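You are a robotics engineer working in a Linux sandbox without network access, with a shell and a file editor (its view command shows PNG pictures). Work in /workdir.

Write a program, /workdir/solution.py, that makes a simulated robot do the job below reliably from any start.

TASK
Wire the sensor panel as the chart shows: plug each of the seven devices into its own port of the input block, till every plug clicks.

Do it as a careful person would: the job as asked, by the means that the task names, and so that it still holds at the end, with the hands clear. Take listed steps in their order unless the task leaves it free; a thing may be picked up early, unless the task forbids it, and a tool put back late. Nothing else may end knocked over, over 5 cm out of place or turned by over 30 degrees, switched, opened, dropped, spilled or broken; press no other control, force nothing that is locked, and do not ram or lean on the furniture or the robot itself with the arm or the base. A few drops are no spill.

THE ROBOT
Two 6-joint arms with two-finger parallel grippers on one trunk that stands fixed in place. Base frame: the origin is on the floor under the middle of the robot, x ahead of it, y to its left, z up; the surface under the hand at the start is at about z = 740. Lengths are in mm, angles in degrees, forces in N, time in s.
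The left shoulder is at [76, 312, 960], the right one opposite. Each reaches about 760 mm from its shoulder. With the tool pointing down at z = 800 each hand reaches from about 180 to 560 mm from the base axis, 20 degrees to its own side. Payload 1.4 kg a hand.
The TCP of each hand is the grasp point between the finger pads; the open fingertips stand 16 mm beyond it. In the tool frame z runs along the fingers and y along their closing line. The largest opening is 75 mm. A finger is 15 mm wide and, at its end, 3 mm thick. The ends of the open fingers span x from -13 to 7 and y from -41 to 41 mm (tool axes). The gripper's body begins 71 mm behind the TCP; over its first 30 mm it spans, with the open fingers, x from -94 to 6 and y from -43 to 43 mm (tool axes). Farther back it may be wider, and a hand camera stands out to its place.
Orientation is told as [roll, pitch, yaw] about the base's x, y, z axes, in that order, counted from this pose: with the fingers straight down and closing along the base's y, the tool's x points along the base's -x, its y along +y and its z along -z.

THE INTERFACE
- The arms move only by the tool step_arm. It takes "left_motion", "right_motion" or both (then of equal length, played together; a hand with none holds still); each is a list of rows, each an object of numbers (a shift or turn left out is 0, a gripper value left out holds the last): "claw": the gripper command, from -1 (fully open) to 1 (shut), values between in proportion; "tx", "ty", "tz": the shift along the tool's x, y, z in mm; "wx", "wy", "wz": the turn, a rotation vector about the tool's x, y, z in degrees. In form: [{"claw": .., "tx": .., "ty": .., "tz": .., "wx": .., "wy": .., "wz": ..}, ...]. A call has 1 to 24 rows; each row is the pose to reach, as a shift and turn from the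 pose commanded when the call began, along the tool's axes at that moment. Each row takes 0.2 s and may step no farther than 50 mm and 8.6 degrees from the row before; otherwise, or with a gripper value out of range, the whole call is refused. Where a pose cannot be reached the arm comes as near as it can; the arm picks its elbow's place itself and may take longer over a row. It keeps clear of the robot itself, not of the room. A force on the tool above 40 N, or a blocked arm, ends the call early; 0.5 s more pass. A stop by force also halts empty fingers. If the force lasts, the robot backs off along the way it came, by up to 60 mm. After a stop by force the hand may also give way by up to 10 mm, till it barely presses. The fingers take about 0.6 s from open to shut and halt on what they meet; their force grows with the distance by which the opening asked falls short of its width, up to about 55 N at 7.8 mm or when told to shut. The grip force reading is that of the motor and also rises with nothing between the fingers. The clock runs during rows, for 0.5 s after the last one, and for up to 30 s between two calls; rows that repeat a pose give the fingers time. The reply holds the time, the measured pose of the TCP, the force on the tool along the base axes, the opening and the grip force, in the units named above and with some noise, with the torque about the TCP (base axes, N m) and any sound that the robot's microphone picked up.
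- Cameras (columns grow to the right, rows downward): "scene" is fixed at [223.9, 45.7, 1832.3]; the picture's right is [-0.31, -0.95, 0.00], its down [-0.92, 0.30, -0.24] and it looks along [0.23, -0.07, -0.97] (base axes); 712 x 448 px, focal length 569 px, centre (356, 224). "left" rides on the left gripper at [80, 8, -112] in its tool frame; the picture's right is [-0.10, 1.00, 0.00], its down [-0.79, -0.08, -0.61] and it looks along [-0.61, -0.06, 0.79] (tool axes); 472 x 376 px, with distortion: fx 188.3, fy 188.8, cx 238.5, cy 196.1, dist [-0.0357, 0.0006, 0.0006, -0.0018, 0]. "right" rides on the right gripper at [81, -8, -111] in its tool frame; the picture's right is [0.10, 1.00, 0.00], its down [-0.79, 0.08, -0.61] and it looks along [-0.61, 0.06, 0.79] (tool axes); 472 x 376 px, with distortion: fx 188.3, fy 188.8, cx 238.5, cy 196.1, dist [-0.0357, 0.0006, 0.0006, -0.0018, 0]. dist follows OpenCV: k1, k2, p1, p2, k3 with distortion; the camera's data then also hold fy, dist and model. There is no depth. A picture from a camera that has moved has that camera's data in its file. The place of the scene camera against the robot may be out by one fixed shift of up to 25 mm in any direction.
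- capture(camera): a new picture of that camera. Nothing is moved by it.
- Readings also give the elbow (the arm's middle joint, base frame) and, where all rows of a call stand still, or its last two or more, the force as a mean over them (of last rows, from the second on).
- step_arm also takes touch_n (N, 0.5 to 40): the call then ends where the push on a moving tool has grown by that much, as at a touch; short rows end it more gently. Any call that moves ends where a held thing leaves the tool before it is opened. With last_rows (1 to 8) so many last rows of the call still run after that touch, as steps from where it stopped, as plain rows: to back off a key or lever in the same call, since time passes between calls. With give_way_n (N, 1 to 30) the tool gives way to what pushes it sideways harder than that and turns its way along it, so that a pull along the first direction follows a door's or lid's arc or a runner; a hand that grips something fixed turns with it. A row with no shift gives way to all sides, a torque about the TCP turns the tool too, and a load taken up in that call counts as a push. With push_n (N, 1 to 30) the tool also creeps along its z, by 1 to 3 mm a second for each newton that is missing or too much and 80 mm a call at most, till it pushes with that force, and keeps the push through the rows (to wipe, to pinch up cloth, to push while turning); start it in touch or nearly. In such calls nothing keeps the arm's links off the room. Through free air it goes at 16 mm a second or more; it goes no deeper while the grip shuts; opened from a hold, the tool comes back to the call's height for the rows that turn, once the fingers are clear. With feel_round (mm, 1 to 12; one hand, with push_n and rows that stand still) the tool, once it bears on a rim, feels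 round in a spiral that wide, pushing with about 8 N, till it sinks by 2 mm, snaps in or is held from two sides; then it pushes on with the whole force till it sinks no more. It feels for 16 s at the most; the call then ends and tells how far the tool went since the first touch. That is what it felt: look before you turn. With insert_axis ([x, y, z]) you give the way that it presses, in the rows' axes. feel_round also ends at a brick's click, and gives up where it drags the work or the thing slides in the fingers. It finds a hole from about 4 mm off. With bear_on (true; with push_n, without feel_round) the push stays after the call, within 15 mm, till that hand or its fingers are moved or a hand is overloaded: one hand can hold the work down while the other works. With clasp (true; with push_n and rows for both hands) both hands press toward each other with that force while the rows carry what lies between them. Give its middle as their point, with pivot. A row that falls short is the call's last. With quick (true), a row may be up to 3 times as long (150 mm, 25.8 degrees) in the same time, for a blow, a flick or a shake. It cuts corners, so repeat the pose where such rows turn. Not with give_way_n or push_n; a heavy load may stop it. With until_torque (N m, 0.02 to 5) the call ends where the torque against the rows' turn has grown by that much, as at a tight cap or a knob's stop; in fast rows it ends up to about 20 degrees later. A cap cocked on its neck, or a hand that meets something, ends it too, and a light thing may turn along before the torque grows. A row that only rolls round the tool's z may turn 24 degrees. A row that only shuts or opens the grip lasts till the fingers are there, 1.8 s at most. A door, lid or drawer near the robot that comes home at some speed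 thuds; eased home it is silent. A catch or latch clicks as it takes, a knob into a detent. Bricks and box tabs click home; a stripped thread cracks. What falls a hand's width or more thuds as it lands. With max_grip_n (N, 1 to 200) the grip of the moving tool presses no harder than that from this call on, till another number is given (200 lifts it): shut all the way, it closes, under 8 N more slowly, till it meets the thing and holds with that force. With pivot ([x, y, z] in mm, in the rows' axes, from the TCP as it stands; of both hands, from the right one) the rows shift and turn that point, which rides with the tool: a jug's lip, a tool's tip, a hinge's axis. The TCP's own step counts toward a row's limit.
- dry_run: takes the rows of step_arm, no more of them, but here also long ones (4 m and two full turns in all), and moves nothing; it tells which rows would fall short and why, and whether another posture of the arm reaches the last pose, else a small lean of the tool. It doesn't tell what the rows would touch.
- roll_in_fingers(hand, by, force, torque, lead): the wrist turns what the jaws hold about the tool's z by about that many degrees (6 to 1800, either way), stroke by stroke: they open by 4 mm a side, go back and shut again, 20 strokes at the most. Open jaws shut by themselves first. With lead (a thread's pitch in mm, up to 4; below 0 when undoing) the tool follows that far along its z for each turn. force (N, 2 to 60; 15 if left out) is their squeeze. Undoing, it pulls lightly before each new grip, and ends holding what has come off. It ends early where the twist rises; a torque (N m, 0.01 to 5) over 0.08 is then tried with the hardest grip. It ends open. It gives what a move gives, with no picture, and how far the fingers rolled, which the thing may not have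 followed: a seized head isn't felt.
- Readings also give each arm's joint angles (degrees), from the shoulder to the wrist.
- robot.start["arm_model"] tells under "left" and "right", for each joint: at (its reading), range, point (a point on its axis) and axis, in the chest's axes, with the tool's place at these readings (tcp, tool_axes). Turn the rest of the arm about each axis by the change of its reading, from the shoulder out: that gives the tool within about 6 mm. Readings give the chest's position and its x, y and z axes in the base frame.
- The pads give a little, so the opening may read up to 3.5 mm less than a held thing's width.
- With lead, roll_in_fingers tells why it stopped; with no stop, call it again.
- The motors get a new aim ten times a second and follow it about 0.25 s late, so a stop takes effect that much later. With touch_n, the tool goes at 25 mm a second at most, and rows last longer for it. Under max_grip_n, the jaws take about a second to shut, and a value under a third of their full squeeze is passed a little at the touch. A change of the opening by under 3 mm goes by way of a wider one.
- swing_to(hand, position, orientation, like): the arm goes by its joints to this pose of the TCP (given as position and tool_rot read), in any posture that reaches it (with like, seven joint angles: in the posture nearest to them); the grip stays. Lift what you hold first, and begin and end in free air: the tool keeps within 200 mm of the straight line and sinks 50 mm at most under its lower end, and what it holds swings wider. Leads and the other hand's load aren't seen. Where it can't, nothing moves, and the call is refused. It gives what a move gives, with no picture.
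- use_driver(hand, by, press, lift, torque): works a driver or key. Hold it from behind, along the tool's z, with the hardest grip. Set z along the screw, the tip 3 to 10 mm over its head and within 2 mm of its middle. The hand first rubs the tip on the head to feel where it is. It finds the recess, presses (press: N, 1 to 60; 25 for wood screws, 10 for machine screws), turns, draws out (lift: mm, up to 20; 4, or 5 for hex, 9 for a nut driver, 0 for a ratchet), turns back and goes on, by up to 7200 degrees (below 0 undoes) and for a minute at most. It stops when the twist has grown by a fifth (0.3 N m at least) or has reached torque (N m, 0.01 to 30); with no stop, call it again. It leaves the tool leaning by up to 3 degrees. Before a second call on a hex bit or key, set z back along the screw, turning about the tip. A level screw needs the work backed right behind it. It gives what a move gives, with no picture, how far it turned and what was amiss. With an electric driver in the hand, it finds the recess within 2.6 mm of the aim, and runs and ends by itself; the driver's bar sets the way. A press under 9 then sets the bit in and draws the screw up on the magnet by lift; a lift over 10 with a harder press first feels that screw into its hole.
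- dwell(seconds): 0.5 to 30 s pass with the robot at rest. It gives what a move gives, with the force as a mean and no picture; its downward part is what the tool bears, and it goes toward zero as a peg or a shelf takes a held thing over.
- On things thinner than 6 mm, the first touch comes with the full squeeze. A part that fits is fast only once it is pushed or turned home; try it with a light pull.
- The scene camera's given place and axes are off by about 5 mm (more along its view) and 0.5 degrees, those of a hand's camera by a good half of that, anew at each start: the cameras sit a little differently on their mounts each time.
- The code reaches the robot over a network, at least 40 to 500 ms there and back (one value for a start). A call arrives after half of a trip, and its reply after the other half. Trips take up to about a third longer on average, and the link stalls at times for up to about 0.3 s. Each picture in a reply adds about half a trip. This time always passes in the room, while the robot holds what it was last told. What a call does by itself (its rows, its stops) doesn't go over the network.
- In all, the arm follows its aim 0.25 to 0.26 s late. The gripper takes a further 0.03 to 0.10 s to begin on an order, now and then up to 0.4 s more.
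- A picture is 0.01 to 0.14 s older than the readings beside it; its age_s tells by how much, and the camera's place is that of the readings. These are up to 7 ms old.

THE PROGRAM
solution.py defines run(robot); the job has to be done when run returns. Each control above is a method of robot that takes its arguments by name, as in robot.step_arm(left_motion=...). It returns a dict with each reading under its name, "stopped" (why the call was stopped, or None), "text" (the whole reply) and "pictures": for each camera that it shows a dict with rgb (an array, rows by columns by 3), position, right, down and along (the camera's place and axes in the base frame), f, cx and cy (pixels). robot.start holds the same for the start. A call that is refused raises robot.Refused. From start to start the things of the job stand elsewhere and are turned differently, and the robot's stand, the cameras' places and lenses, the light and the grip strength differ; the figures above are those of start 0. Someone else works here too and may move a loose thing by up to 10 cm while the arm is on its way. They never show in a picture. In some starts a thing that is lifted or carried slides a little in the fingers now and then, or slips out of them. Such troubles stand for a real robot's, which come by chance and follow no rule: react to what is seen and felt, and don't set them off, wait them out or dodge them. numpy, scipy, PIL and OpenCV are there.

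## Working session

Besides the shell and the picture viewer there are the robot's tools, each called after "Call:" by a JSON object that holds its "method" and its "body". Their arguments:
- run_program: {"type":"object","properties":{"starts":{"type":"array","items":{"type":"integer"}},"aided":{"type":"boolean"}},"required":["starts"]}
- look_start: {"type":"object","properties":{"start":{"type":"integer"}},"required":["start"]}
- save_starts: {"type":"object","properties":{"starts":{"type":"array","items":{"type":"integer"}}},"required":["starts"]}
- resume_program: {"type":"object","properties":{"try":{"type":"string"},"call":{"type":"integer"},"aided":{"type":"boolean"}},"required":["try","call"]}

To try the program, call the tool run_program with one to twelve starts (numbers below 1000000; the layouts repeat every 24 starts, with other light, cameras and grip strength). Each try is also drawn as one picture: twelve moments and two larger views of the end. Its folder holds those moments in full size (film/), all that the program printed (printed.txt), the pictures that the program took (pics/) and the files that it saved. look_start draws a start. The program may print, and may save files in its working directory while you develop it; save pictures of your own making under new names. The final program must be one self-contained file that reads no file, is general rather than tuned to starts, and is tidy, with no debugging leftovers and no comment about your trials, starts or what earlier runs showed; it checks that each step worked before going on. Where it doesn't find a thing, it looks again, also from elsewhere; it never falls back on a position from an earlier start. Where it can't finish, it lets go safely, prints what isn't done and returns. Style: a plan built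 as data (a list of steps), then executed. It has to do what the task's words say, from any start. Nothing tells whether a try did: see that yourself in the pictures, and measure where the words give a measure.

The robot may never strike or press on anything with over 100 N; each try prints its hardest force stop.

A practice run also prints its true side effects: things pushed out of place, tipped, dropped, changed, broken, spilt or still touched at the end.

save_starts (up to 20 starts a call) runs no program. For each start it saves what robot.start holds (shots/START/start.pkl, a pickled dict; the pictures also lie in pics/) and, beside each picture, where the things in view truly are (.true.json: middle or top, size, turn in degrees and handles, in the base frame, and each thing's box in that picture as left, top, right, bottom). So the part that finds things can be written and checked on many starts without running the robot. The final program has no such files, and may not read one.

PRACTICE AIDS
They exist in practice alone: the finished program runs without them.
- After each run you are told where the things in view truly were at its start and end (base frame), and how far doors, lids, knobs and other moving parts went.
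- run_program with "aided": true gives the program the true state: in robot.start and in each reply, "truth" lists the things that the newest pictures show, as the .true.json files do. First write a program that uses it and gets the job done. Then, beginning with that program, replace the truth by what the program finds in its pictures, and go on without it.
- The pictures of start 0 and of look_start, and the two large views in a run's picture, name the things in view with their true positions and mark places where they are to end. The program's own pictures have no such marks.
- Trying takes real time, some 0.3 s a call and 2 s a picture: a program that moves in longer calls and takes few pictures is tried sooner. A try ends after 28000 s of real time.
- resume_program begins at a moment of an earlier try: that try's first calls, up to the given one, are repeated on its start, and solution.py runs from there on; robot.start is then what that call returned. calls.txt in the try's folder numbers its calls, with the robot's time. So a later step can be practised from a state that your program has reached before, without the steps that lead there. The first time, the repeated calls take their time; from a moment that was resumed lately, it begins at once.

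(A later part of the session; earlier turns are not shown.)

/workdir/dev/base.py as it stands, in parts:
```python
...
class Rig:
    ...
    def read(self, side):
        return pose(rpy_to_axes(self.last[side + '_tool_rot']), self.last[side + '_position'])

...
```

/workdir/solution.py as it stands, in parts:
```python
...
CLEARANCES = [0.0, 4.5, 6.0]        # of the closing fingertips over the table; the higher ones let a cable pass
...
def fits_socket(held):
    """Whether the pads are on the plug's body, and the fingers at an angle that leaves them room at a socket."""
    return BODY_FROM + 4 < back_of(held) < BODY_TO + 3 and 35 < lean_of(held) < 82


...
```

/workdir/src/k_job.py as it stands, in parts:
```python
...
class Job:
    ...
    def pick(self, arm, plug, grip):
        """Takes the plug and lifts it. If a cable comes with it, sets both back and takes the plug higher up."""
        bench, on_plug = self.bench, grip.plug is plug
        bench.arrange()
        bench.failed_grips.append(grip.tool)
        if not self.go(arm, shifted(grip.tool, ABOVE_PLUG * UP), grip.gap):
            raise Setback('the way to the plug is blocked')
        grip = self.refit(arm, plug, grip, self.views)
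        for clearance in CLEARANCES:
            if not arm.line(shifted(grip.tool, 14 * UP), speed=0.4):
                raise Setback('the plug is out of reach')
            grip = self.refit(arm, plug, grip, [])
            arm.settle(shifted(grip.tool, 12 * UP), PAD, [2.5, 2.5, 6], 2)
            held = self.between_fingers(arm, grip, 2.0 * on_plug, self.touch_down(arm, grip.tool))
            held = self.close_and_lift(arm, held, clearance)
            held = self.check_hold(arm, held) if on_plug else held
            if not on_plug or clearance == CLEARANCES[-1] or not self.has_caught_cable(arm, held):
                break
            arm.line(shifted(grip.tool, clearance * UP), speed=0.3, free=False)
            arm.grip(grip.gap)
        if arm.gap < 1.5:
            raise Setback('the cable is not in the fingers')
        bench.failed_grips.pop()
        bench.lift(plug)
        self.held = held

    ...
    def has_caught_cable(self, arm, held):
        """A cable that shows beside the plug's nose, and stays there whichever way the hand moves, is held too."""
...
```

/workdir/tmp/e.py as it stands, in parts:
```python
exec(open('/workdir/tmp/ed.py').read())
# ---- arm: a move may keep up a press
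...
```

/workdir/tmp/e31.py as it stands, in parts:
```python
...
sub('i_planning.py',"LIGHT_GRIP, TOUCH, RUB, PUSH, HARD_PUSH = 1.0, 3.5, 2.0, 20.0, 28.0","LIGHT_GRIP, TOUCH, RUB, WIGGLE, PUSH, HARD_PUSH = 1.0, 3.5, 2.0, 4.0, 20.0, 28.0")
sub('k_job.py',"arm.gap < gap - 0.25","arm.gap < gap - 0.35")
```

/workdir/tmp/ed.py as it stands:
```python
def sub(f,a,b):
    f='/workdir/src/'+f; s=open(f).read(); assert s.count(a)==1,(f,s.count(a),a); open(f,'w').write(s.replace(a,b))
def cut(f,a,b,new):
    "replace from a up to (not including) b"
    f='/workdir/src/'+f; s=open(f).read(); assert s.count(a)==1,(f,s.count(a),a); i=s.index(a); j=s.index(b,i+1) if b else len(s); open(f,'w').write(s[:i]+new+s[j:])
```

```bash
cd /workdir && cat src/0_head.py src/1_job_data.py src/i_planning.py
```

```text
"""Wires the sensor panel: each of the seven devices to its own port of the input block.

Each arm serves its own side of the panel. The hand's camera fits the panel's outline, which tells where the hand
truly is. For each plug the hand looks over the table, takes the plug at a slant, sets it upright on its socket, feels
for the mouth and pushes till it clicks. If an attempt fails, the lead is laid down and the step begins anew from
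fresh pictures.

Lengths are in mm, angles in degrees, forces in N. Places are in the panel's frame unless said otherwise.
"""
import functools
import itertools
import math
from dataclasses import dataclass, replace

import cv2
import numpy as np
from scipy.spatial import cKDTree
from scipy.spatial.distance import cdist
from scipy.spatial.transform import Rotation

# The chart's rows: device, port. Far ports come first, so that the hand never has to reach past a plugged lead.
WIRING = [('NETWORK', 'NET'), ('SUPPLY', '24 V'), ('BIN B', '1'), ('VACUUM', '2'),
          ('BIN A', '3'), ('BIN C', '5'), ('NEST', '6')]

LATCHING, UNLATCHING = 'snap', 'pop'        # what the microphone tells
TABLE_Z, TABLE_HALF_WIDTH, MAX_GAP = 740.0, 545.0, 75.0
AHEAD = 460.0       # the panel is first looked for so far ahead of the robot


# ---------------------------------------------------------------- choosing grips and ways

OPEN_GAP, NARROW_GAP, HOLD_GAP, RELEASE_GAP = 32.0, 24.0, 14.0, 28.0
GRIP_BACK = 34.0        # the pads go so far behind a plug's tip
SLOPES = [59, 63, 67, 72, 77, 83]       # of the fingers to the table; at less, the gripper's body meets it
PUSH_LEAN = 57.0        # a plug that leans more in the fingers is turned to this, lest the camera meet the panel
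LIGHT_GRIP, TOUCH, RUB, WIGGLE, PUSH, HARD_PUSH = 1.0, 3.5, 2.0, 4.0, 20.0, 28.0      # forces
CLEARANCES = [0.0, 4.5, 6.0]        # of the closing fingertips over the table; the higher ones let a cable pass
ABOVE_PLUG, ABOVE_SOCKET = 45.0, 22.0
RETREATS = [(35, 15), (28, 0), (25, 35), (15, 20), (0, 40)]       # back and up, from a plug in a socket
TETHER, CARRY_HEIGHT = 210.0, 190.0     # for the tail of a plug whose lead is plugged in at the other end
HANG_RADIUS, HANG_HEIGHT = 250.0, 345.0      # of a lead's free end about the socket of its other end


@dataclass
class Grip:
    plug: Plug              # for a grip on the cable: a plug in line with the cable at that place
    back: float             # how far behind the plug's tip the pads are
    tool: np.ndarray
    gap: float = OPEN_GAP
    cost: float = 0.0
    way: object = None #DEV


def moved(plug, T):
    return Plug(plug.colour, placed(T, plug.tip), T[:3, :3] @ plug.axis, plug.score)


def laden_balls(held):
    backs = np.arange(5, PLUG_LENGTH, 8)
    return np.vstack([hand_balls(HOLD_GAP), np.c_[held.at(backs), plug_radius(backs) - 3]])


def fingertip_height(T, gap):
    balls = hand_balls(round(gap))
    return placed(T, balls[balls[:, 2] > 12, :3])[:, 2].min()


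def grip_on(plug, back, lean, roll, skew, gap):
    """`lean` lies between fingers and plug, the camera on the nose's side. `roll` is about the plug, `skew` across."""
    closing = rot(plug.axis, roll) @ unit(np.cross(plug.axis, UP))
    over = np.cross(closing, plug.axis)
    c, s = math.cos(math.radians(lean)), math.sin(math.radians(lean))
    R = rot(over, skew) @ np.stack([s * plug.axis + c * over, closing, c * plug.axis - s * over], 1)
    lowest = fingertip_height(pose(R, plug.at(back) - R @ PAD), gap)
    tool = pose(R, plug.at(back) - min(lowest, 2.5) * over - R @ PAD)
    return Grip(plug, back, tool, gap, (min(lowest, 0) / 1.5) ** 2)


def lean_of(held):
    """The angle between the fingers and the held plug; below zero if the camera is on the cable's side."""
    return math.degrees(math.atan2(held.axis[0], held.axis[2]))


def back_of(held):
    """How far behind the held plug's tip the pads are."""
    return (held.tip - PAD) @ held.axis


def swivelled(held, lean):
    """The held plug, turned between the pads."""
    axis = rot([0, 1, 0], lean) @ UP
    return Plug(held.colour, held.at(back_of(held)) + back_of(held) * axis, axis)


def fits_socket(held):
    """Whether the pads are on the plug's body, and the fingers at an angle that leaves them room at a socket."""
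    return BODY_FROM + 4 < back_of(held) < BODY_TO + 3 and 35 < lean_of(held) < 82


def low_grips(plug):
    """Grips that leave the hand clear of the panel when the plug points down."""
    for slope, roll, skew, gap in grid(SLOPES, [0, -8, 8], [0, -10, 10], [OPEN_GAP, NARROW_GAP]):
        lean = slope + rise_of(plug.axis)
        if 45 < lean < 80:
            grip = grip_on(plug, GRIP_BACK, lean, roll, skew, gap)
            grip.cost += (max(lean - PUSH_LEAN, 0) / 7) ** 2 + (roll / 7) ** 2 + (skew / 7) ** 2
            grip.cost += 2 * (gap < OPEN_GAP) + (rise_of(plug.axis) / 20) ** 2
            grip.way = np.array([lean, roll, skew, gap]).round() #DEV
            yield grip


def top_grips(plug, back=GRIP_BACK, gaps=(OPEN_GAP, NARROW_GAP, 20.0), turned=0, cost=12.0):
    """Grips from above. They need little room, but serve only to lay the plug elsewhere."""
    for slope, roll, skew, gap in grid([70, 85, 100, 120], [0, -15, 15, -35, 35], [0, -20, 20], gaps):
        grip = grip_on(plug, back, slope + rise_of(plug.axis) * (-1 if turned else 1), roll, turned + skew, gap)
        grip.cost += cost + ((slope - 80) / 22) ** 2 + (roll / 12) ** 2 + (skew / 14) ** 2 + (OPEN_GAP - gap) / 5
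        grip.way = np.array([slope, roll, turned + skew, gap, back]).round() #DEV
        yield grip


def turned_grips(plug):
    """Grips from above for a plug that points away from the robot."""
    return top_grips(plug, turned=180, cost=15.0)


def cable_grips(plug):
    """Grips on the cable, where it lies on the table."""
    for i, turned in itertools.product(range(2, min(len(plug.cable) - 2, 20), 3), (0, 180)):
        back, axis = PLUG_LENGTH + CABLE_STEP * i, unit(plug.cable[i - 2] - plug.cable[i + 2])
        if plug.cable[i, 2] < 12 and PANEL.distance(plug.cable[i:i + 1])[0] > 10:
            in_line = Plug(plug.colour, plug.cable[i] + back * axis, axis)
            yield from top_grips(in_line, back, [NARROW_GAP], turned, 24 + i / 2)


def best_grip(arm, bench, grips, limit):
    """The cheapest of these grips that the arm reaches and that costs less than the limit, or None."""
    grips, best = [grip for grip in grips if grip.cost < limit], None
    for gap in {grip.gap for grip in grips}:
        some = [grip for grip in grips if grip.gap == gap]
        costs = np.max([bench.crowding([shifted(grip.tool, up * UP) for grip in some], hand_balls(opening), [5, 6, 4])
                        for up, opening in ((0, gap), (0, HOLD_GAP + 4), (20, gap))], 0)
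        beside = bench.bendable.query([placed(grip.tool, PAD + [[0, -10, 0], [0, 10, 0]]) for grip in some])[0].min(1)
        for grip, cost in zip(some, costs + 6 * ramp(-beside, -13, -7)):      # a cable beside the plug might be pinched
            tried = np.reshape([apart(T, grip.tool) for T in bench.failed_grips], (-1, 2))
            grip.cost += cost + (np.exp(-(tried[:, 0] / 14) ** 2) * (2 + 7 * np.exp(-(tried[:, 1] / 20) ** 2))).sum()
    for grip in sorted(grips, key=lambda grip: grip.cost)[:70]:
        if grip.cost > limit:
            break
        q = arm.joints_for(grip.tool, arm.rest)
        if q is not None:
            grip.cost += (max(60 - q[2], 0) / 12) ** 2
            if grip.cost < limit and arm.joints_for(shifted(grip.tool, ABOVE_PLUG * UP), q) is not None:
                best, limit = grip, grip.cost
    return best


def open_spots(arm, here):
    """Where a free lead's plug, now here, might be laid: middles, headings, costs, and whence it is dragged there."""
    x, y, pointing = grid(np.arange(-130, 100, 32), np.arange(230, 400, 33), [200, 230, 260]).T
    middles = np.c_[x, arm.sign * y, 0 * x]
    costs = ((pointing - 240) / 60) ** 2 + ((y - 280) / 120) ** 2 + np.linalg.norm((middles - here)[:, :2], axis=1) / 50
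    costs += (np.minimum(x + 50, 0) / 35) ** 2      # the slack may push the other plug toward the table's near edge
    return middles, arm.sign * pointing, costs, here


def tethered_spots(arm, socket, curls=(42,)):
    """The same for a lead whose cable arches from the socket to the table and curls on, best by 42 degrees."""
    bearing, curl = grid(np.arange(39, 160, 6), curls).T
    pointing = arm.sign * (bearing + curl)
    middles = SOCKETS[socket] + 130 * heading(arm.sign * bearing) + 61 * heading(pointing)
    costs = ((bearing - 87) / 35) ** 2 + ((curl - 42) / 12) ** 2
    return middles, pointing, costs, SOCKETS[socket] + HANG_RADIUS * unit(middles - SOCKETS[socket])


def relay_spots(arm):
    """The same for a lead that the other arm is to have: in front of the panel, on that arm's side."""
    x, y, pointing = grid([-175, -160, -145], np.arange(0, 181, 30), [230, 260]).T
    middles = np.c_[x, -arm.sign * y, 0 * x]
    return middles, arm.sign * pointing, ((y - 180) / 60) ** 2, middles


def free_places(arm, bench, held, spots, ways):
    """The held plug as it would lie at the free spots, best first. `ways` (slope, skew) are grips that need room."""
    middles, pointing, costs, origins = spots
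    middles, axes = middles * [1, 1, 0] + REST_HEIGHT * UP, heading(pointing)
    costs = costs + (np.maximum(middles[:, 0], 0) / 30) ** 2      # far off, the wrist can't bend back to the plug
    costs = costs + 8 * np.exp(-(cdist(middles, bench.tried_places) / 35) ** 2).sum(1)
    spine = middles[:, None] + np.array([-20, 0, 25, 50])[:, None] * axes[:, None]
    for spare, weight in ((bench.lookup(bench.from_edge, spine) - 10, 12), (bench.movable.query(spine)[0] - 12, 12),
                          (bench.bendable.query(spine)[0], 4)):
        costs = costs + weight * np.maximum(1 - spare.min(1) / 30, 0) ** 2
    origins = np.broadcast_to(origins, middles.shape) * [1, 1, 0] + REST_HEIGHT * UP
    trail = np.hstack([spine, np.linspace(middles, origins, 6, axis=1)])
    costs = costs + 25 * np.maximum(1 - bench.restless.query(trail)[0].min(1) / 55, 0) ** 2
    costs = costs + 1.5 * (bench.bendable.query(trail[:, 5:])[0] < 15).sum(1)
    plugs = [Plug(held.colour, middle + GRIP_BACK * axis, axis) for middle, axis in zip(middles, axes)]
    tools = [[grip_on(plug, GRIP_BACK, slope, 0, skew, OPEN_GAP).tool for plug in plugs] for slope, skew in ways]
    costs = costs + np.max([bench.crowding(poses, hand_balls(NARROW_GAP), [12, 16, 4]) for poses in tools], 0)
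    places = []
    for index in np.argsort(costs):
        q = arm.joints_for(tools[0][index], arm.rest, margin=6.0)
        lifted = [shifted(poses[index], 30 * UP) for poses in tools]
        if q is not None and all(arm.joints_for(T, q, margin=6.0) is not None for T in lifted):
            places.append((costs[index] + (max(65 - q[2], 0) / 12) ** 2, plugs[index]))
        if len(places) == 25 or len(places) > 10 and costs[index] > min(places, key=lambda place: place[0])[0] + 6:
            break
    note('best place cost', round(min([place[0] for place in places] + [99]), 1)) #DEV
    return [plug for _, plug in sorted(places, key=lambda place: place[0])]


def lay_down_pose(arm, bench, held, spots):
    """The tool's pose that puts the held plug where it can be taken again, or None."""
    lean, back = lean_of(held), back_of(held)
    slope, skew = float(np.clip(lean % 180, 75, 100)), 180 * (lean < 0)
    for plug in free_places(arm, bench, held, spots, [(slope, skew), (70, 0)]):
        for height in (2, 10, 20, 35):
            T = shifted(grip_on(plug, back, slope, 0, skew, OPEN_GAP).tool, height * UP)
            if bench.room([T], hand_balls(OPEN_GAP))[0, 0] > 2 and arm.joints_for(T, arm.rest) is not None:
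                note('place', plug.at(33).round(), round(bearing_of(plug.axis)), 0) #DEV
                bench.tried_places = np.vstack([bench.tried_places, plug.at(GRIP_BACK)])
                return T
    return None


def hang_pose(arm, bench, held, socket):
    """The tool's pose that lets the lead's free end dangle beyond the place where it is to lie, or None."""
    for plug in free_places(arm, bench, held, tethered_spots(arm, socket), [(70, 0)]):
        for radius, give in itertools.product((HANG_RADIUS, HANG_RADIUS - 45), (0, -20, -40, -60)):
            over = SOCKETS[socket] + radius * unit((plug.at(GRIP_BACK) - SOCKETS[socket]) * [1, 1, 0])
            R = upright(held, -10 * arm.sign, over, give)[:3, :3]
            tail = over * [1, 1, 0] + [-25 + 0.3 * give, 0, HANG_HEIGHT]
            T = pose(R, tail - R @ held.at(PLUG_LENGTH))
            q = arm.joints_for(T, arm.rest, margin=12.0)
            sunk = None if q is None else arm.joints_for(shifted(T, -75 * UP), q, margin=8.0)
            if sunk is not None and min(arm.room(q), arm.room(sunk)) > 18:
                note('hang for', plug.at(33).round(), 'radius', radius, 'give', give, q.round()) #DEV
                return T
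    return None


def upright(held, yaw, tip, give=0.0):
    """The tool's pose that points the held plug down at `tip`; `give` lowers the camera's side by so many degrees."""
    R = tool_axes(yaw, 60)
    R = rot(R[:, 1], -give) @ Rotation.align_vectors([-UP], [R @ held.axis])[0].as_matrix() @ R
    return pose(R, tip - R @ held.tip)


def backed_off(T, yaw, back=35, up=15):
    return shifted(T, up * UP - back * heading(yaw))


def least_give(bench, held, yaw, mouth):
    """How far the held plug has to slant at the socket for the hand to keep clear of the panel, and the cost."""
    gives = np.array([0.0] if lean_of(held) < PUSH_LEAN + 5 else [0.0, -3, -6, -9, -12])
    poses = [upright(held, yaw, mouth - 5 * UP, give) for give in gives]
    costs = bench.crowding(poses, hand_balls(HOLD_GAP), [11, 9, 14]) + (gives / 5) ** 2
    return gives[costs.argmin()], costs.min()


def approaches(arm, bench, held, socket):
    """The ways (yaw, give) in which the hand can set the held plug into the socket and push it home, cheapest first."""
    mouth, seat, choices = SOCKETS[socket], standing(socket).tip, []
    turned = held if lean_of(held) < PUSH_LEAN + 5 else swivelled(held, PUSH_LEAN)
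    for yaw in np.arange(-110, 111, 5.0):
        give, cost = least_give(bench, held, yaw, mouth)
        hover, pushed = upright(held, yaw, mouth + ABOVE_SOCKET * UP, give), upright(turned, yaw, seat, give=3)
        q = arm.joints_for(pushed, arm.rest, margin=5.0)
        if q is not None and all(arm.joints_for(T, q) is not None for T in (hover, shifted(hover, -28 * UP))):
            leaving = [upright(turned, yaw, seat), backed_off(upright(turned, yaw, seat), yaw)]
            cost += bench.crowding([hover, pushed], hand_balls(HOLD_GAP), [9, 9, 14]).sum()
            cost += (bench.crowding(leaving, hand_balls(RELEASE_GAP), [6, 6, 8]).max()
                     + 4 * (arm.joints_for(leaving[1], q) is None))
            cost += (max(18 - arm.room(q + arm.bend(q, turned.tip, -PUSH * UP)), 0) / 5) ** 2
            choices.append((cost + ((yaw + 20 * arm.sign) / 60) ** 2, yaw, give))
    note('yaws', [(int(y), int(g), round(c, 1)) for c, y, g in sorted(choices)[:6]]) #DEV
    return [choice[1:] for choice in sorted(choices)]


def strain(tails, mate):
    """Prices the places of a plug's tail where its cable is taut, or so low that it may wind round the mate."""
    span = np.linalg.norm(tails - standing(mate).at(PLUG_LENGTH), axis=1)
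    return (np.maximum(span - TETHER, 0) / 10) ** 2 + (np.maximum(CARRY_HEIGHT - tails[:, 2], 0) / 60) ** 2


def route(arm, bench, goal, gap, held, mate):
    """Joint waypoints to the goal, or None: straight, by a place over each end, or in the bow that the joints make."""
    balls = laden_balls(held) if held else hand_balls(max(gap or 0, 2 * round(arm.gap / 2)))

    def leg(A, B):
        poses = glide(A, B, 22, 10)
        pull = strain(np.array([placed(T, held.at(PLUG_LENGTH)) for T in poses]), mate) if mate else 0
        return apart(A, B)[0] / 60 + (bench.crowding(poses, balls, [14, 12, 16]) + pull).sum()

    def ways_out(T):
        back = unit(np.cross(UP, T[:3, 1]))
        places = [shifted(T, height * UP + aside)
                  for height in (0, 40, 85, 130, 175) if T[2, 3] + height < 290 or not height
                  for aside in (np.zeros(3), 60 * back, [-70, 0, 0], [-140, 0, 0])]
        return [(leg(T, place), place) for place in places if arm.joints_for(place, arm.rest) is not None] or [(0, T)]

    def walk(stops):
        path = [arm.q]
        for A, B in zip(stops, stops[1:]):
            part = arm.straight(A, B, path[-1])
            if part is None:
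                return None
            path += part
        return path[1:]

    postures = [q for q in (arm.joints_for(goal, near, margin=2.5) for near in (arm.rest, arm.q)) if q is not None]
    if not postures:
        return None
    start, halfway = arm.tool(), arm.tool((arm.q + postures[-1]) / 2)
    least_cost, best_cost, best = apart(start, goal)[0] / 60, leg(start, goal), walk([start, goal])
    if best and best_cost < least_cost + 1.5:
        return best
    best_cost = best_cost if best else math.inf
    pairs = [(a + b, apart(A, B)[0] / 60, A, B)
             for (a, A), (b, B) in itertools.product(ways_out(start), ways_out(goal))]
    for ends, length, A, B in sorted(pairs, key=lambda pair: pair[0] + pair[1])[:150]:
        if ends + length > best_cost:
            break
        cost = ends + leg(A, B)
        path = walk([start, A, B, goal]) if cost < best_cost - 0.3 else None
        if path:
            best_cost, best = cost, path
    note('route cost', round(best_cost, 1), 'length', round(apart(start, goal)[0] / 60, 1)) #DEV
    if not best and leg(start, halfway) + leg(halfway, goal) < least_cost + 5:
        best = walk([start, halfway, goal])
    return best
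```

```bash
cd /workdir && cat src/g_arm.py src/h_bench.py
```

```text
class Arm:
    """One arm. Its readings are off by degrees, so each picture of the panel teaches a model of where it truly is.

    Poses that go in and out of this class are true ones, in the panel's frame.
    """

    LINK_MASS = np.array([1.5, 1.0, 0.45, 0.35, 0.8])
    YIELD = np.degrees(1 / np.array([80, 80, 80, 40, 10, 10]))      # degrees per N m
    BEAM_FRONT, BEAM_Z = 174.0, 850.0       # the beam that carries the arms, in the base frame
    IDLE_FRICTION = np.array([0.42, 0.33, 0.38, 0.68, 0.72, 0.78])      # degrees that an unloaded joint trails its aim
    # Prior spread of the model: the panel's place; each joint's offset, flex under load and play; the camera's mount.
    SPREAD = np.r_[25, 25, 8, 0.008, 0.008, 0.08,
                   np.radians([1, 1.5, 1.5, 3, 3, 3]), np.radians([0.01, 0.15, 0.3, 0.8, 0.8, 0.01]),
                   np.radians([0.15] * 6), [1.5] * 3, [0.005] * 3]

    def __init__(self, robot, side):
        self.robot, self.side, self.sign = robot, side, 1 if side == 'left' else -1
        self.chain = Chain(robot.start, side)
        self.base = pose(np.eye(3), [-AHEAD, 0, -TABLE_Z])      # the robot's base in the panel's frame
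        self.model, self.sightings, self.drift = np.zeros(len(self.SPREAD)), [], np.zeros(6)
        self.sag, self.stickiness = np.zeros(6), np.ones(6)
        self.view, self.table_level = None, 120.0
        self.aim, self.aim_is_sure, self.heard = None, False, set()
        self.take(robot.start)
        self.rest = np.array([0.0, 20, 115, 60, 90, 0])
        self.told_mount = self.mount = inv(self.reading) @ View(robot.start['pictures'][side]).told

    def listen(self, reply):
        self.heard |= {sound for sound in (LATCHING, UNLATCHING) if sound in reply['text']}

    def take(self, reply):
        self.listen(reply)
        turn = Rotation.from_euler('xyz', reply[self.side + '_tool_rot'], degrees=True).as_matrix()
        self.reading = pose(turn @ DOWN_POSE, reply[self.side + '_position'])
        self.aim = self.reading if self.aim is None else self.aim
        self.gap = reply[self.side + '_finger_gap']
        self.joints = list(reply[self.side + '_joint angles'])
        self.q = self.chain.solve(self.reading, np.array(self.joints)[Chain.JOINTS], 0)[0]
        self.trail = self.chain.solve(self.aim, self.q, 0)[0] - self.q

    # ---- where the hand truly is

    def load(self, q):
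        """Rough torque of the arm's weight on each joint."""
        F, P, A = self.chain.forward(q)
        centres = np.array([(P[1] + P[2]) / 2, (P[2] + P[3]) / 2, (P[3] + P[4]) / 2, P[4], 0.7 * P[5] + 0.3 * F[:3, 3]])
        lever = centres - P[:, None]
        reach = lever[..., 0] * A[:, None, 1] - lever[..., 1] * A[:, None, 0]
        return np.triu(reach, -1) @ self.LINK_MASS * 9.81e-3

    def camera(self, q, play, with_jacobian=False):
        m, load = self.model, self.load(q)
        F, P, A = self.chain.forward(q + np.degrees(m[6:12] + m[12:18] * load + m[18:24] * play))
        B = nudged(np.eye(4), m[:6]) @ self.base
        C = B @ F @ self.mount @ nudged(np.eye(4), m[24:])
        if not with_jacobian:
            return C
        A, R, eye, zero = A @ B[:3, :3].T, C[:3, :3], np.eye(3), np.zeros((3, 3))
        joints = np.vstack([np.cross(A, C[:3, 3] - placed(B, P)).T, A.T])
        return C, np.hstack([np.block([[eye, np.cross(eye, C[:3, 3] - m[:3]).T], [zero, eye]]),
                             joints, joints * load, joints * play, np.block([[R, zero], [zero, R]])])

    def learn(self, T, information):
        covariance = 0.4 * np.linalg.inv(information + 1e-6 * np.eye(6)) + np.diag([0.5] * 3 + [0.003] * 3) ** 2
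        self.sightings.append((self.q, self.play(), T, np.linalg.inv(covariance)))
        for _ in range(4 if len(self.sightings) < 4 else 1):
            H = np.diag(self.SPREAD ** -2.0)
            g = -H @ self.model
            for q, play, seen, weight in self.sightings[:8] + self.sightings[8:][-60:]:
                C, J = self.camera(q, play, True)
                error = difference(C, seen)
                weight = weight / (1 + (len(self.sightings) > 3) * (error @ weight @ error) / 25)
                H, g = H + J.T @ weight @ J, g + J.T @ weight @ error
            self.model = self.model + np.linalg.solve(H, g)

    def play(self):
        return np.clip(self.trail / 0.5, -1, 1)

    def tool(self, q=None):
        camera = self.camera(self.q, self.play()) if q is None else self.camera(q, np.zeros(6))
        return nudged(camera, self.drift) @ inv(self.mount)

    def joints_for(self, T, q=None, margin=4.0):
        """Joint readings that put the tool at T, or None."""
        q = self.q if q is None else q
        for allowed in (30, 5, 1):
            q, miss = self.chain.solve(self.chain.forward(q)[0] @ inv(self.tool(q)) @ T, q, margin)
            if miss > allowed:
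                return None
        return q if self.room(q) > min(0, self.room(self.q) - 1) else None

    def room(self, q):
        """How far the arm is from the table's side, where a wall may be, and the hand from beam and upper arm."""
        F, P, _ = self.chain.forward(q)
        wall = TABLE_HALF_WIDTH - (np.abs(placed(self.base, P[2:])[:, 1]) + [60, 47, 47, 47]).max()
        balls = hand_balls(0)[hand_balls(0)[:, 3] > 0]
        points, upper_arm = placed(F, balls[:, :3]), unit(P[2] - P[1])
        beam = np.hypot(np.maximum(points[:, 0] - self.BEAM_FRONT, 0),
                        np.maximum(np.abs(points[:, 2] - self.BEAM_Z) - 17, 0))
        along = np.maximum((points - P[1]) @ upper_arm, 0)
        link = np.linalg.norm(points - P[1] - along[:, None] * upper_arm, axis=1) - 47
        return min(wall, (np.minimum(beam, link) - balls[:, 3]).min())

    # ---- looking

    def snapshot(self):
        reply = self.robot.capture(camera=self.side)
        self.listen(reply)
        view = View(reply['pictures'][self.side])
        view.blind = view.cover(hand_silhouette(self.gap), 2, self.mount)
        view.table_level = self.table_level = view.table_level or self.table_level
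        q = self.chain.solve(view.told @ inv(self.told_mount), self.q, 0)[0]
        self.q, self.trail = q, self.trail + self.q - q
        return view

    def look(self, without=()):
        """A picture with the true pose of its camera; `without` names sockets that are plugged."""
        view = self.view = self.snapshot()
        expected = self.camera(self.q, self.play())
        if len(self.sightings) < 4:
            T, share, information = lock_on_panel(view, expected, without)
        else:
            spread = (3, 0.015) if len(self.sightings) < 8 else (1.2, 0.005)
            T, share, information = PANEL.track(view, expected, [5, 4, 3, 2, 2], spread, without)
            if 0 < share < 0.5:
                wider = PANEL.track(view, expected, [12, 10, 8, 6, 4, 3, 2, 2], (6, 0.03), without)
                T, share, information = wider if wider[1] > share + 0.15 else (T, share, information)
        view.locked, self.drift = share > (0.6 if len(self.sightings) < 4 else 0.42), np.zeros(6)
        if view.locked:
            self.learn(T, information)
            self.drift = difference(self.camera(self.q, self.play()), T)
        view.T = nudged(self.camera(self.q, self.play()), self.drift)
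        note(f'look {self.side} share {share:.2f} surprise', difference(expected, T) * [1, 1, 1, 57.3, 57.3, 57.3]); keep(self, view) #DEV
        return view

    def find_fingers(self, views):
        """Corrects the camera's mount from pictures of the open fingers. Tells whether they were seen."""
        outline, fits = finger_outline(self.gap), []
        for view in views:
            view.blind = np.zeros_like(view.blind)
            fits.append(outline.track(view, self.told_mount, [9, 8, 6, 5, 4, 3, 2, 2], (3, 0.004)))
        offsets = [difference(self.told_mount, T) for T, share, _ in fits if share > 0.6]
        note('fingers', [(round(f[1], 2), difference(self.told_mount, f[0])[:3]) for f in fits]) #DEV
        if offsets:
            self.mount = nudged(self.told_mount, np.median(offsets, 0))
        return bool(offsets)

    # ---- moving

    def confirm_aim(self):
        """Rows count from the robot's commanded pose, which no reading tells. A swing to where the hand is sets it."""
        angles = Rotation.from_matrix(self.reading[:3, :3] @ DOWN_POSE).as_euler('xyz', degrees=True)
        try:
            reply = self.robot.swing_to(hand=self.side, position=self.reading[:3, 3].tolist(),
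                                        orientation=angles.tolist(), like=self.joints)
        except self.robot.Refused:
            note('swing refused', _why()) #DEV
            return
        self.aim, self.aim_is_sure = self.reading, not reply['stopped']
        self.take(reply)

    def step(self, rows, options):
        """The reply to these rows, with 'cut' set if they were refused or did not run to their end."""
        try:
            reply = self.robot.step_arm(**{self.side + '_motion': rows}, **options)
        except self.robot.Refused:
            note('step refused', _why()) #DEV
            return {**self.robot.dwell(seconds=0.5), 'cut': True}
        return {**reply, 'cut': bool(reply['stopped']) or 'out of reach' in reply['text']}

    def send(self, aims, gap=None, **options):
        """Plays the aims (poses as the robot reads them), split into rows of allowed length. Returns the last reply."""
        poses = [self.aim]
        for aim in aims:
            last, (mm, degrees) = poses[-1], apart(poses[-1], aim)
            parts = math.ceil(max(mm / 48, degrees / 8.3, 1e-6))
            poses += [between(last, aim, (i + 1) / parts) for i in range(parts)]
        for first in range(1, len(poses), 24):
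            part = poses[first:first + 24]
            steps = [np.r_[D[:3, 3], np.degrees(rotvec(D[:3, :3]))] for D in inv(self.aim) @ np.array(part)]
            rows = [dict(zip(('tx', 'ty', 'tz', 'wx', 'wy', 'wz'), step.round(4).tolist())) for step in steps]
            if gap is not None:
                rows = [{**row, 'claw': float(np.clip(1 - 2 * gap / MAX_GAP, -1, 1))} for row in rows]
            reply = self.step(rows, options)
            self.aim, self.aim_is_sure = (None, False) if reply['cut'] else (part[-1], self.aim_is_sure)
            self.take(reply)
            if reply['cut']:
                break
        return reply

    def friction(self, q):
        """Degrees by which each joint trails a moving aim."""
        return self.stickiness * (self.IDLE_FRICTION + 0.16 * self.YIELD * np.abs(self.load(q)))

    def aim_at(self, q):
        return self.chain.forward(np.clip(q + self.sag, self.chain.low + 1, self.chain.high - 1))[0]

    def follow(self, path, gap=None, speed=1.0, free=True, pressing=None, **options):
        """Goes through the joint waypoints, each joint's aim leading by its friction.

        `free`: it ends in free air. `pressing`: a point of the tool and the force that it is to keep up.
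        """
        if not self.aim_is_sure:
            self.confirm_aim()
        aims, before = [], self.q
        for q in path:
            step = q - before
            mm, degrees = apart(self.chain.forward(before)[0], self.chain.forward(q)[0])
            count = max(1, math.ceil(max(mm / 42, degrees / 7.5, np.abs(step).max() / 9) / speed))
            way = np.clip(step / 0.12, -1, 1)
            lead = way * self.friction(q) + (0 if pressing is None else self.bend(q, *pressing))
            aims += [self.aim_at(before + share * step + lead) for share in np.arange(1, count + 1) / count]
            before = q
        reply = self.send(aims + aims[-1:], gap, **options)
        miss = np.clip(before - self.q, -1, 1)
        note('  follow', int(free), 'miss', before - self.q, 'way', way.round(), 'sag', self.sag, 'stick', self.stickiness, 'q', self.q.round(), 'F', reply[self.side + '_ft_force']); _dump(('move', dict(call=_DEV['calls'], side=self.side, free=free, cut=reply['cut'], q=self.q, goal=before, way=way, step=step, trail=self.trail, load=self.load(self.q), F=reply[self.side + '_ft_force']))) #DEV
        if free and not reply['cut']:
            self.sag = np.clip(0.9 * self.sag + 0.45 * miss, -1.5, 1.5)
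            self.stickiness = np.clip(self.stickiness + 0.08 * miss * way, 0.6, 1.6)
        return reply

    def bend(self, q, point, force):
        """How far the springy joints' aims must lead for a `point` of the tool to press with this force."""
        F, origins, axes = self.chain.forward(q)
        return self.YIELD * (np.cross(axes, placed(F, point) - origins) @ (self.base[:3, :3].T @ force)) / 1000

    def leaning(self, T, point, force):
        """The aim that holds the tool at T, its `point` pressing with this force. One too far off counts as blocked."""
        q = self.joints_for(T, margin=1.0)
        q = self.q if q is None else q
        bend = self.bend(q, point, force)
        lead = np.clip((q - self.q) / 0.5, -1, 1) * self.friction(q)
        aims = (self.aim_at(q + lead + share * bend) for share in np.arange(1, 0, -0.04))
        farthest = 10 + 5 * max(np.linalg.norm(force), 20)
        return next((aim for aim in aims if apart(aim, self.reading)[0] < farthest), self.aim)

    def ease_to(self, aim, rows, **options):
        ramp_up = [between(self.aim, aim, share) for share in np.arange(1, rows + 1) / rows]
        return self.send(ramp_up + [aim] * 2, **options)

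    def relax(self):
        return self.ease_to(self.aim_at(self.q), 3)

    def straight(self, A, B, q):
        """Joint waypoints along the straight line from A to B, or None."""
        path = []
        for T in glide(A, B, 40, 15):
            q = self.joints_for(T, q, margin=2.5)
            if q is None:
                return None
            path.append(q)
        return path

    def line(self, T, **options):
        """Goes straight to T. Tells whether the move ran to its end."""
        path = self.straight(self.tool(), T, self.q)
        if path is None: note('line unreachable') #DEV
        return path is not None and not self.follow(path, **options)['cut']

    def settle(self, goal, point, allowed, tries):
        """Creeps up to the goal, until a point of the tool is off by less than `allowed` (ahead, sideways, up)."""
        across = unit(goal[:3, 1] * [1, 1, 0])
        for _ in range(tries):
            off = np.array([np.cross(across, UP), across, UP]) @ (placed(self.tool(), point) - placed(goal, point))
            note('settle', off) #DEV
            if (np.abs(off) < allowed).all():
                break
            self.line(goal, speed=0.3)

    def grip(self, gap, **options):
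        return self.send([self.aim] * 3, gap, **options)


# ---------------------------------------------------------------- what stands in the way

SEATED_DEPTH = 11.0
NOWHERE = [0, 0, -500]      # keeps a set of obstacles from being empty


def colour_of(socket):
    return {**DEVICES, **PORTS}[socket][2]


def standing(socket):
    return Plug(colour_of(socket), SOCKETS[socket] - SEATED_DEPTH * UP, -UP)


def arch(a, b):
    """The likely course of a cable from plug a to plug b."""
    s = np.linspace(0, 1, 40)[:, None]
    ends = a.at(PLUG_LENGTH), b.at(PLUG_LENGTH)
    curves = [(1 - s) ** 3 * ends[0] + 3 * (1 - s) ** 2 * s * (ends[0] - pull * a.axis)
              + 3 * (1 - s) * s ** 2 * (ends[1] - pull * b.axis) + s ** 3 * ends[1] for pull in range(20, 200, 15)]
    return min(curves, key=lambda curve: abs(np.linalg.norm(np.diff(curve, axis=0), axis=1).sum() - CABLE_LENGTH))


def is_restless(plug):
    """A lead that lies nearer than the panel and points past it has nothing to stop it if it is brushed."""
    x, y, _ = plug.at(30)
    return x < -PLATE[0] and plug.axis[1] * y < 0


class Bench:
    """The table as last seen: the panel, the plugs and cables, and tall things such as the chart."""

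    CELL = 4.0
    XS, YS = np.arange(-320, 400, CELL), np.arange(-600, 601, CELL)
    CELLS = grid(XS, YS, [0]).reshape(len(XS), len(YS), 3)
    ON_PANEL = (np.abs(CELLS[..., :2]) < np.add(PLATE, 12)).all(2)

    def __init__(self):
        self.plugged, self.doubtful = [], set()     # sockets with a plug in them; those whose plug has to be set anew
        self.arches = {}        # the cable between each pair of joined sockets
        self.loose = {1: [], -1: []}        # plugs lying on the left and on the right
        self.bystanders = []        # plugs as they lay before the present lead was lifted
        self.forget_tries()
        self.seen_bare = np.zeros(self.ON_PANEL.shape, bool)
        self.note_table([])
        self.arrange()

    def forget_tries(self):
        self.failed_grips, self.tried_places = [], np.zeros((0, 3))

    def is_fast(self, socket):
        return socket in self.plugged and socket not in self.doubtful

    def vacate(self, socket):
        self.plugged.remove(socket)
        self.doubtful.discard(socket)
        self.arches = {pair: curve for pair, curve in self.arches.items() if socket not in pair}
        self.arrange()

    def note_table(self, views):
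        """Whatever is beyond the panel and has never shown the table's blue counts as a tall thing."""
        for view in views:
            uv = view.project(self.CELLS)
            self.seen_bare |= (sample(view.channel['yellow'], uv) < view.table_tone / 2) & view.shows(uv)
        bare = cv2.morphologyEx(self.seen_bare.astype(np.uint8), cv2.MORPH_OPEN, np.ones((2, 2)), borderValue=0)
        self.top = cv2.morphologyEx(bare | self.ON_PANEL, cv2.MORPH_CLOSE, np.ones((9, 9))) > 0
        tall = (~self.top & (self.CELLS[..., 0] > PLATE[0] + 45)).astype(np.uint8)
        self.from_tall = self.CELL * (cv2.distanceTransform(1 - tall, cv2.DIST_L2, 5)
                                      - cv2.distanceTransform(tall, cv2.DIST_L2, 5))
        self.from_edge = self.CELL * cv2.distanceTransform((self.top & ~self.ON_PANEL).astype(np.uint8), cv2.DIST_L2, 5)

    def lookup(self, plan, points):
        return sample(plan, (points[..., 1::-1] - [self.YS[0], self.XS[0]]) / self.CELL)

    def arrange(self, but=None, vacant=None):
        """Gathers the obstacles, leaving out a loose plug or the one in a socket, with its cable."""
        def tree(parts):
            return cKDTree(np.vstack([NOWHERE, *parts]))
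        backs, loose = np.arange(6, 50, 5.0), [plug for plug in self.loose[1] + self.loose[-1] if plug is not but]
        arches = [curve for pair, curve in self.arches.items() if vacant not in pair]
        cables = np.vstack([NOWHERE, *[plug.cable for plug in loose], *arches])
        if but is not None:
            cables = cables[cdist(cables, but.cable[:22]).min(1) > 7]
        self.fixed = tree([standing(socket).at(backs) for socket in self.plugged if socket != vacant]
                          + [centre - 7 * UP for centre in [*SOCKETS.values(), CAP]])
        self.movable, self.bendable = tree([plug.at(backs) for plug in loose]), tree([cables])
        self.restless = tree([part for plug in loose if is_restless(plug) for part in (plug.at(backs), plug.cable)])

    def lift(self, plug):
        """Forgets a plug that the hand has taken, with the rest of its lead."""
        for side, plugs in self.loose.items():
            self.loose[side] = [other for other in plugs
                                if other is not plug and np.linalg.norm(other.at(PLUG_LENGTH) - plug.cable[-1]) > 8]
        self.arrange()

    def room(self, poses, balls):
        """For each pose of these balls: their distance from fixed things, loose plugs and cables (up to 20 mm)."""
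        poses, nearest = np.array(poses), np.full((3, len(poses)), 20.0)
        for radius in np.unique(balls[:, 3]):
            some = balls[balls[:, 3] == radius, :3]
            points = (some @ poses[:, :3, :3].transpose(0, 2, 1) + poses[:, None, :3, 3]).reshape(-1, 3)
            fingertip = np.tile((some[:, 2] > 0) & (radius == 0), len(poses))      # these may graze
            fixed, movable, bendable = (tree.query(points, distance_upper_bound=radius + 29)[0]
                                        for tree in (self.fixed, self.movable, self.bendable))
            from_tall = self.lookup(self.from_tall, points)
            fixed = np.min([np.minimum(points[:, 2], PANEL.distance(points)) + 6 * fingertip,
                            fixed - 8.5 + 3 * fingertip,
                            np.maximum(from_tall, (points[:, 2] - 70 + 2 * from_tall) / 2.2) - 6,
                            TABLE_HALF_WIDTH - np.abs(points[:, 1])], 0)
            distances = np.array([fixed, movable - 8, bendable - CABLE_RADIUS]) - radius
            nearest = np.minimum(nearest, distances.reshape(3, len(poses), -1).min(2))
        return nearest.T

    def crowding(self, poses, balls, margins):
        """For each pose a cost that grows as the balls come nearer than the margins; about 10 at a touch."""
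        short = np.maximum(1 - self.room(poses, balls) / margins, 0)
        return (np.minimum(short, [99, 2, 1.5]) ** 2) @ [16.0, 5.0, 1.5]
```

```bash
cd /workdir && python3 - <<'E'
exec(open('/workdir/tmp/ed.py').read())
sub('k_job.py',"if not on_plug or clearance == CLEARANCES[-1] or not self.has_caught_cable(arm, held):","if clearance == CLEARANCES[-1] or not (fits_socket(held) and self.has_caught_cable(arm, held)):")
E
cat > tmp/force.py <<'E'
_orig_caught = Job.has_caught_cable
_orig_pick = Job.pick
_F = {'n': 0}
def _caught(self, arm, held):
    r = _orig_caught(self, arm, held)
    _F['n'] += 1
    return r or _F['n'] == 1
def _pick(self, *a):
    _F['n'] = 0
    return _orig_pick(self, *a)
Job.has_caught_cable = _caught
Job.pick = _pick
E
cat build.py; cat dev/devtools.py | head -120; python3 build.py "CALL_LIMIT=420" tmp/force.py; tail -30 solution.py
```

```text
import glob,sys,re
src=''.join(open(f).read() for f in sorted(glob.glob('/workdir/src/*.py')))
if 'final' in sys.argv:
    src=''.join(l for l in src.splitlines(True) if not l.rstrip().endswith('#DEV'))
else:
    src+=open('/workdir/dev/devtools.py').read()
    for a in sys.argv[1:]:
        src+='\n'+(open(a).read() if a.endswith('.py') else a)+'\n'
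compile(src,'solution.py','exec')
open('/workdir/solution.py','w').write(src)
print(len(src.splitlines()),'lines')


import pickle as _pickle, time as _time, traceback as _traceback
np.set_printoptions(precision=1, suppress=True, linewidth=250, legacy='1.25')
_DEV = {'calls': 0, 't': 0, 'trace': None}


def note(*a):
    if _DEV['trace'] is None:
        _DEV['trace'] = open('trace.txt', 'w')
    text = ' '.join(np.array2string(x, precision=2 if np.abs(x).max() <= 1 else 1) if isinstance(x, np.ndarray) else str(x) for x in a).replace('array', '')
    print(f"#{_DEV['calls']} t{_DEV['t']:.0f} c{_time.process_time():.0f}", text, file=_DEV['trace'], flush=True)


def _why():
    import sys
    return sys.exc_info()[1]


def _dump(item):
    with open('views.pkl', 'ab') as f:
        _pickle.dump(item, f)


def keep(arm, view):
    view.call = _DEV['calls']
    _dump(('view', dict(call=view.call, side=arm.side, rgb=view.rgb.astype(np.uint8), T=view.T, focus=view.focus, centre=view.centre, dist=view.distortion,
                        state={k: v for k, v in vars(arm).items() if k not in ('robot', 'chain', 'sightings')}, gap=arm.gap, mount=arm.mount, locked=view.locked, level=view.table_level, base=arm.base, told=view.told, q=arm.q)))


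def keep_scene(job, arm):
    b = job.bench
    _dump(('scene', dict(call=_DEV['calls'], side=arm.side, views=[v.call for v in job.views], plugs=[(p.colour, p.tip, p.axis, p.score) for p in b.loose[arm.sign]],
                         cables=[p.cable for p in b.loose[arm.sign]], plugged=list(b.plugged), arches=dict(b.arches), top=b.top, bare=b.seen_bare,
                         arm={k: v for k, v in vars(arm).items() if k not in ('robot', 'chain')}, chain=vars(arm.chain))))


CALL_LIMIT = 1000


class _Enough(Exception):
    pass


class _Spy:
    def __init__(self, robot):
        self._robot, self.start, self.Refused = robot, robot.start, robot.Refused

    def __getattr__(self, name):
        def call(**kw):
            if _DEV['calls'] > CALL_LIMIT:
                raise _Enough()
            r = getattr(self._robot, name)(**kw)
            _DEV['calls'] += 1
            _DEV['last'] = r
            _DEV['t'] = r.get('t', _DEV['t'])
            if name == 'capture' and 'heard' in r['text']:
                note('  call capture', [l for l in r['text'].split('\n') if 'heard' in l])
            if name != 'capture':
                side = 'left' if 'left_motion' in kw or kw.get('hand') == 'left' else 'right'
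                extra = [l for l in r['text'].split('\n') if not l.startswith(('left_', 'right_', 'chest', 't:', 'left joints', 'right joints', 'stops so far'))]
                options = {k: v for k, v in kw.items() if 'motion' not in k and k not in ('insert_axis', 'like', 'position', 'orientation')}
                if extra or options:
                    note('  call', name, side, 'F', r[side + '_ft_force'], 'gap', r[side + '_finger_gap'], options or '', [e[:150] for e in extra])
            return r
        return call


_run = run


def run(robot):
    try:
        _run(_Spy(robot))
    except _Enough:
        note('CALL LIMIT')
        print('call limit')
    except Exception:
        note(_traceback.format_exc())
        raise


def restore(robot, run, call):
    """Job state as it was at about this call of an earlier run."""
    import glob
    f, scenes, views = open(glob.glob(f'/workdir/runs/{run}/views.pkl')[0], 'rb'), [], []
    while True:
        try:
            kind, d = _pickle.load(f)
        except Exception:
            break
        if d['call'] <= call and kind != 'move':
            (scenes if kind == 'scene' else views).append(d)
    job = Job.__new__(Job)
    job.arms, job.bench, job.views, job.held = {}, Bench(), [], None
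    for sc in scenes:
        arm = Arm.__new__(Arm)
        vars(arm).update(sc['arm'])
        arm.chain = Chain.__new__(Chain)
        vars(arm.chain).update(sc['chain'])
        for v in views:
            if v['side'] == arm.side and 'state' in v:
                vars(arm).update(v['state'])
        arm.robot, arm.aim, arm.aim_is_sure, arm.heard = robot, None, False, set()
        arm.take(robot.start)
        job.arms[arm.side] = arm
        b = job.bench
        b.plugged, b.arches, b.seen_bare = list(sc['plugged']), dict(sc['arches']), sc['bare']
        b.loose[arm.sign] = [Plug(*p, c) for p, c in zip(sc['plugs'], sc['cables'])]
    job.bench.note_table([])
    job.bench.arrange()
    _DEV['calls'] = call
    return job


def true_plug(arm, near):
    """The true plug nearest to this point of the panel frame."""
    near = placed(inv(arm.base), near)
    plugs = [t for t in _DEV['last'].get('truth', []) if t['name'].endswith('plug')]
    if not plugs:
2228 lines
    plugs = [t for t in _DEV['last'].get('truth', []) if t['name'].endswith('plug')]
    if plugs:
        t = min(plugs, key=lambda t: np.linalg.norm(near - t['centre']))
        note('TRUTH', repr((name, arm.side, mine.at(26.5).round(1).tolist(), mine.axis.round(3).tolist(), arm.tool()[:3, 1].round(3).tolist(), t['centre'], t['tilt'], t['yaw'], t['foot_top_z'])))


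def watch(name, job, arm):
    if 'truth' not in arm.robot.start or job.bench.plugged and job.bench.plugged[-1] in DEVICES:
        return
    r = arm.robot.capture(camera='scene')
    now = [(*placed(arm.base, t['centre']).round().astype(int).tolist(), int(t['yaw']), int(t['tilt'])) for t in r['truth'] if t['name'].endswith('plug')]
    old = _DEV.get('plugs', [])
    note('WATCH', name, [p for p in now if not old or min(np.linalg.norm(np.subtract(p[:3], o[:3])) for o in old) > 6])
    _DEV['plugs'] = now

CALL_LIMIT=420

_orig_caught = Job.has_caught_cable
_orig_pick = Job.pick
_F = {'n': 0}
def _caught(self, arm, held):
    r = _orig_caught(self, arm, held)
    _F['n'] += 1
    return r or _F['n'] == 1
def _pick(self, *a):
    _F['n'] = 0
    return _orig_pick(self, *a)
Job.has_caught_cable = _caught
Job.pick = _pick
```

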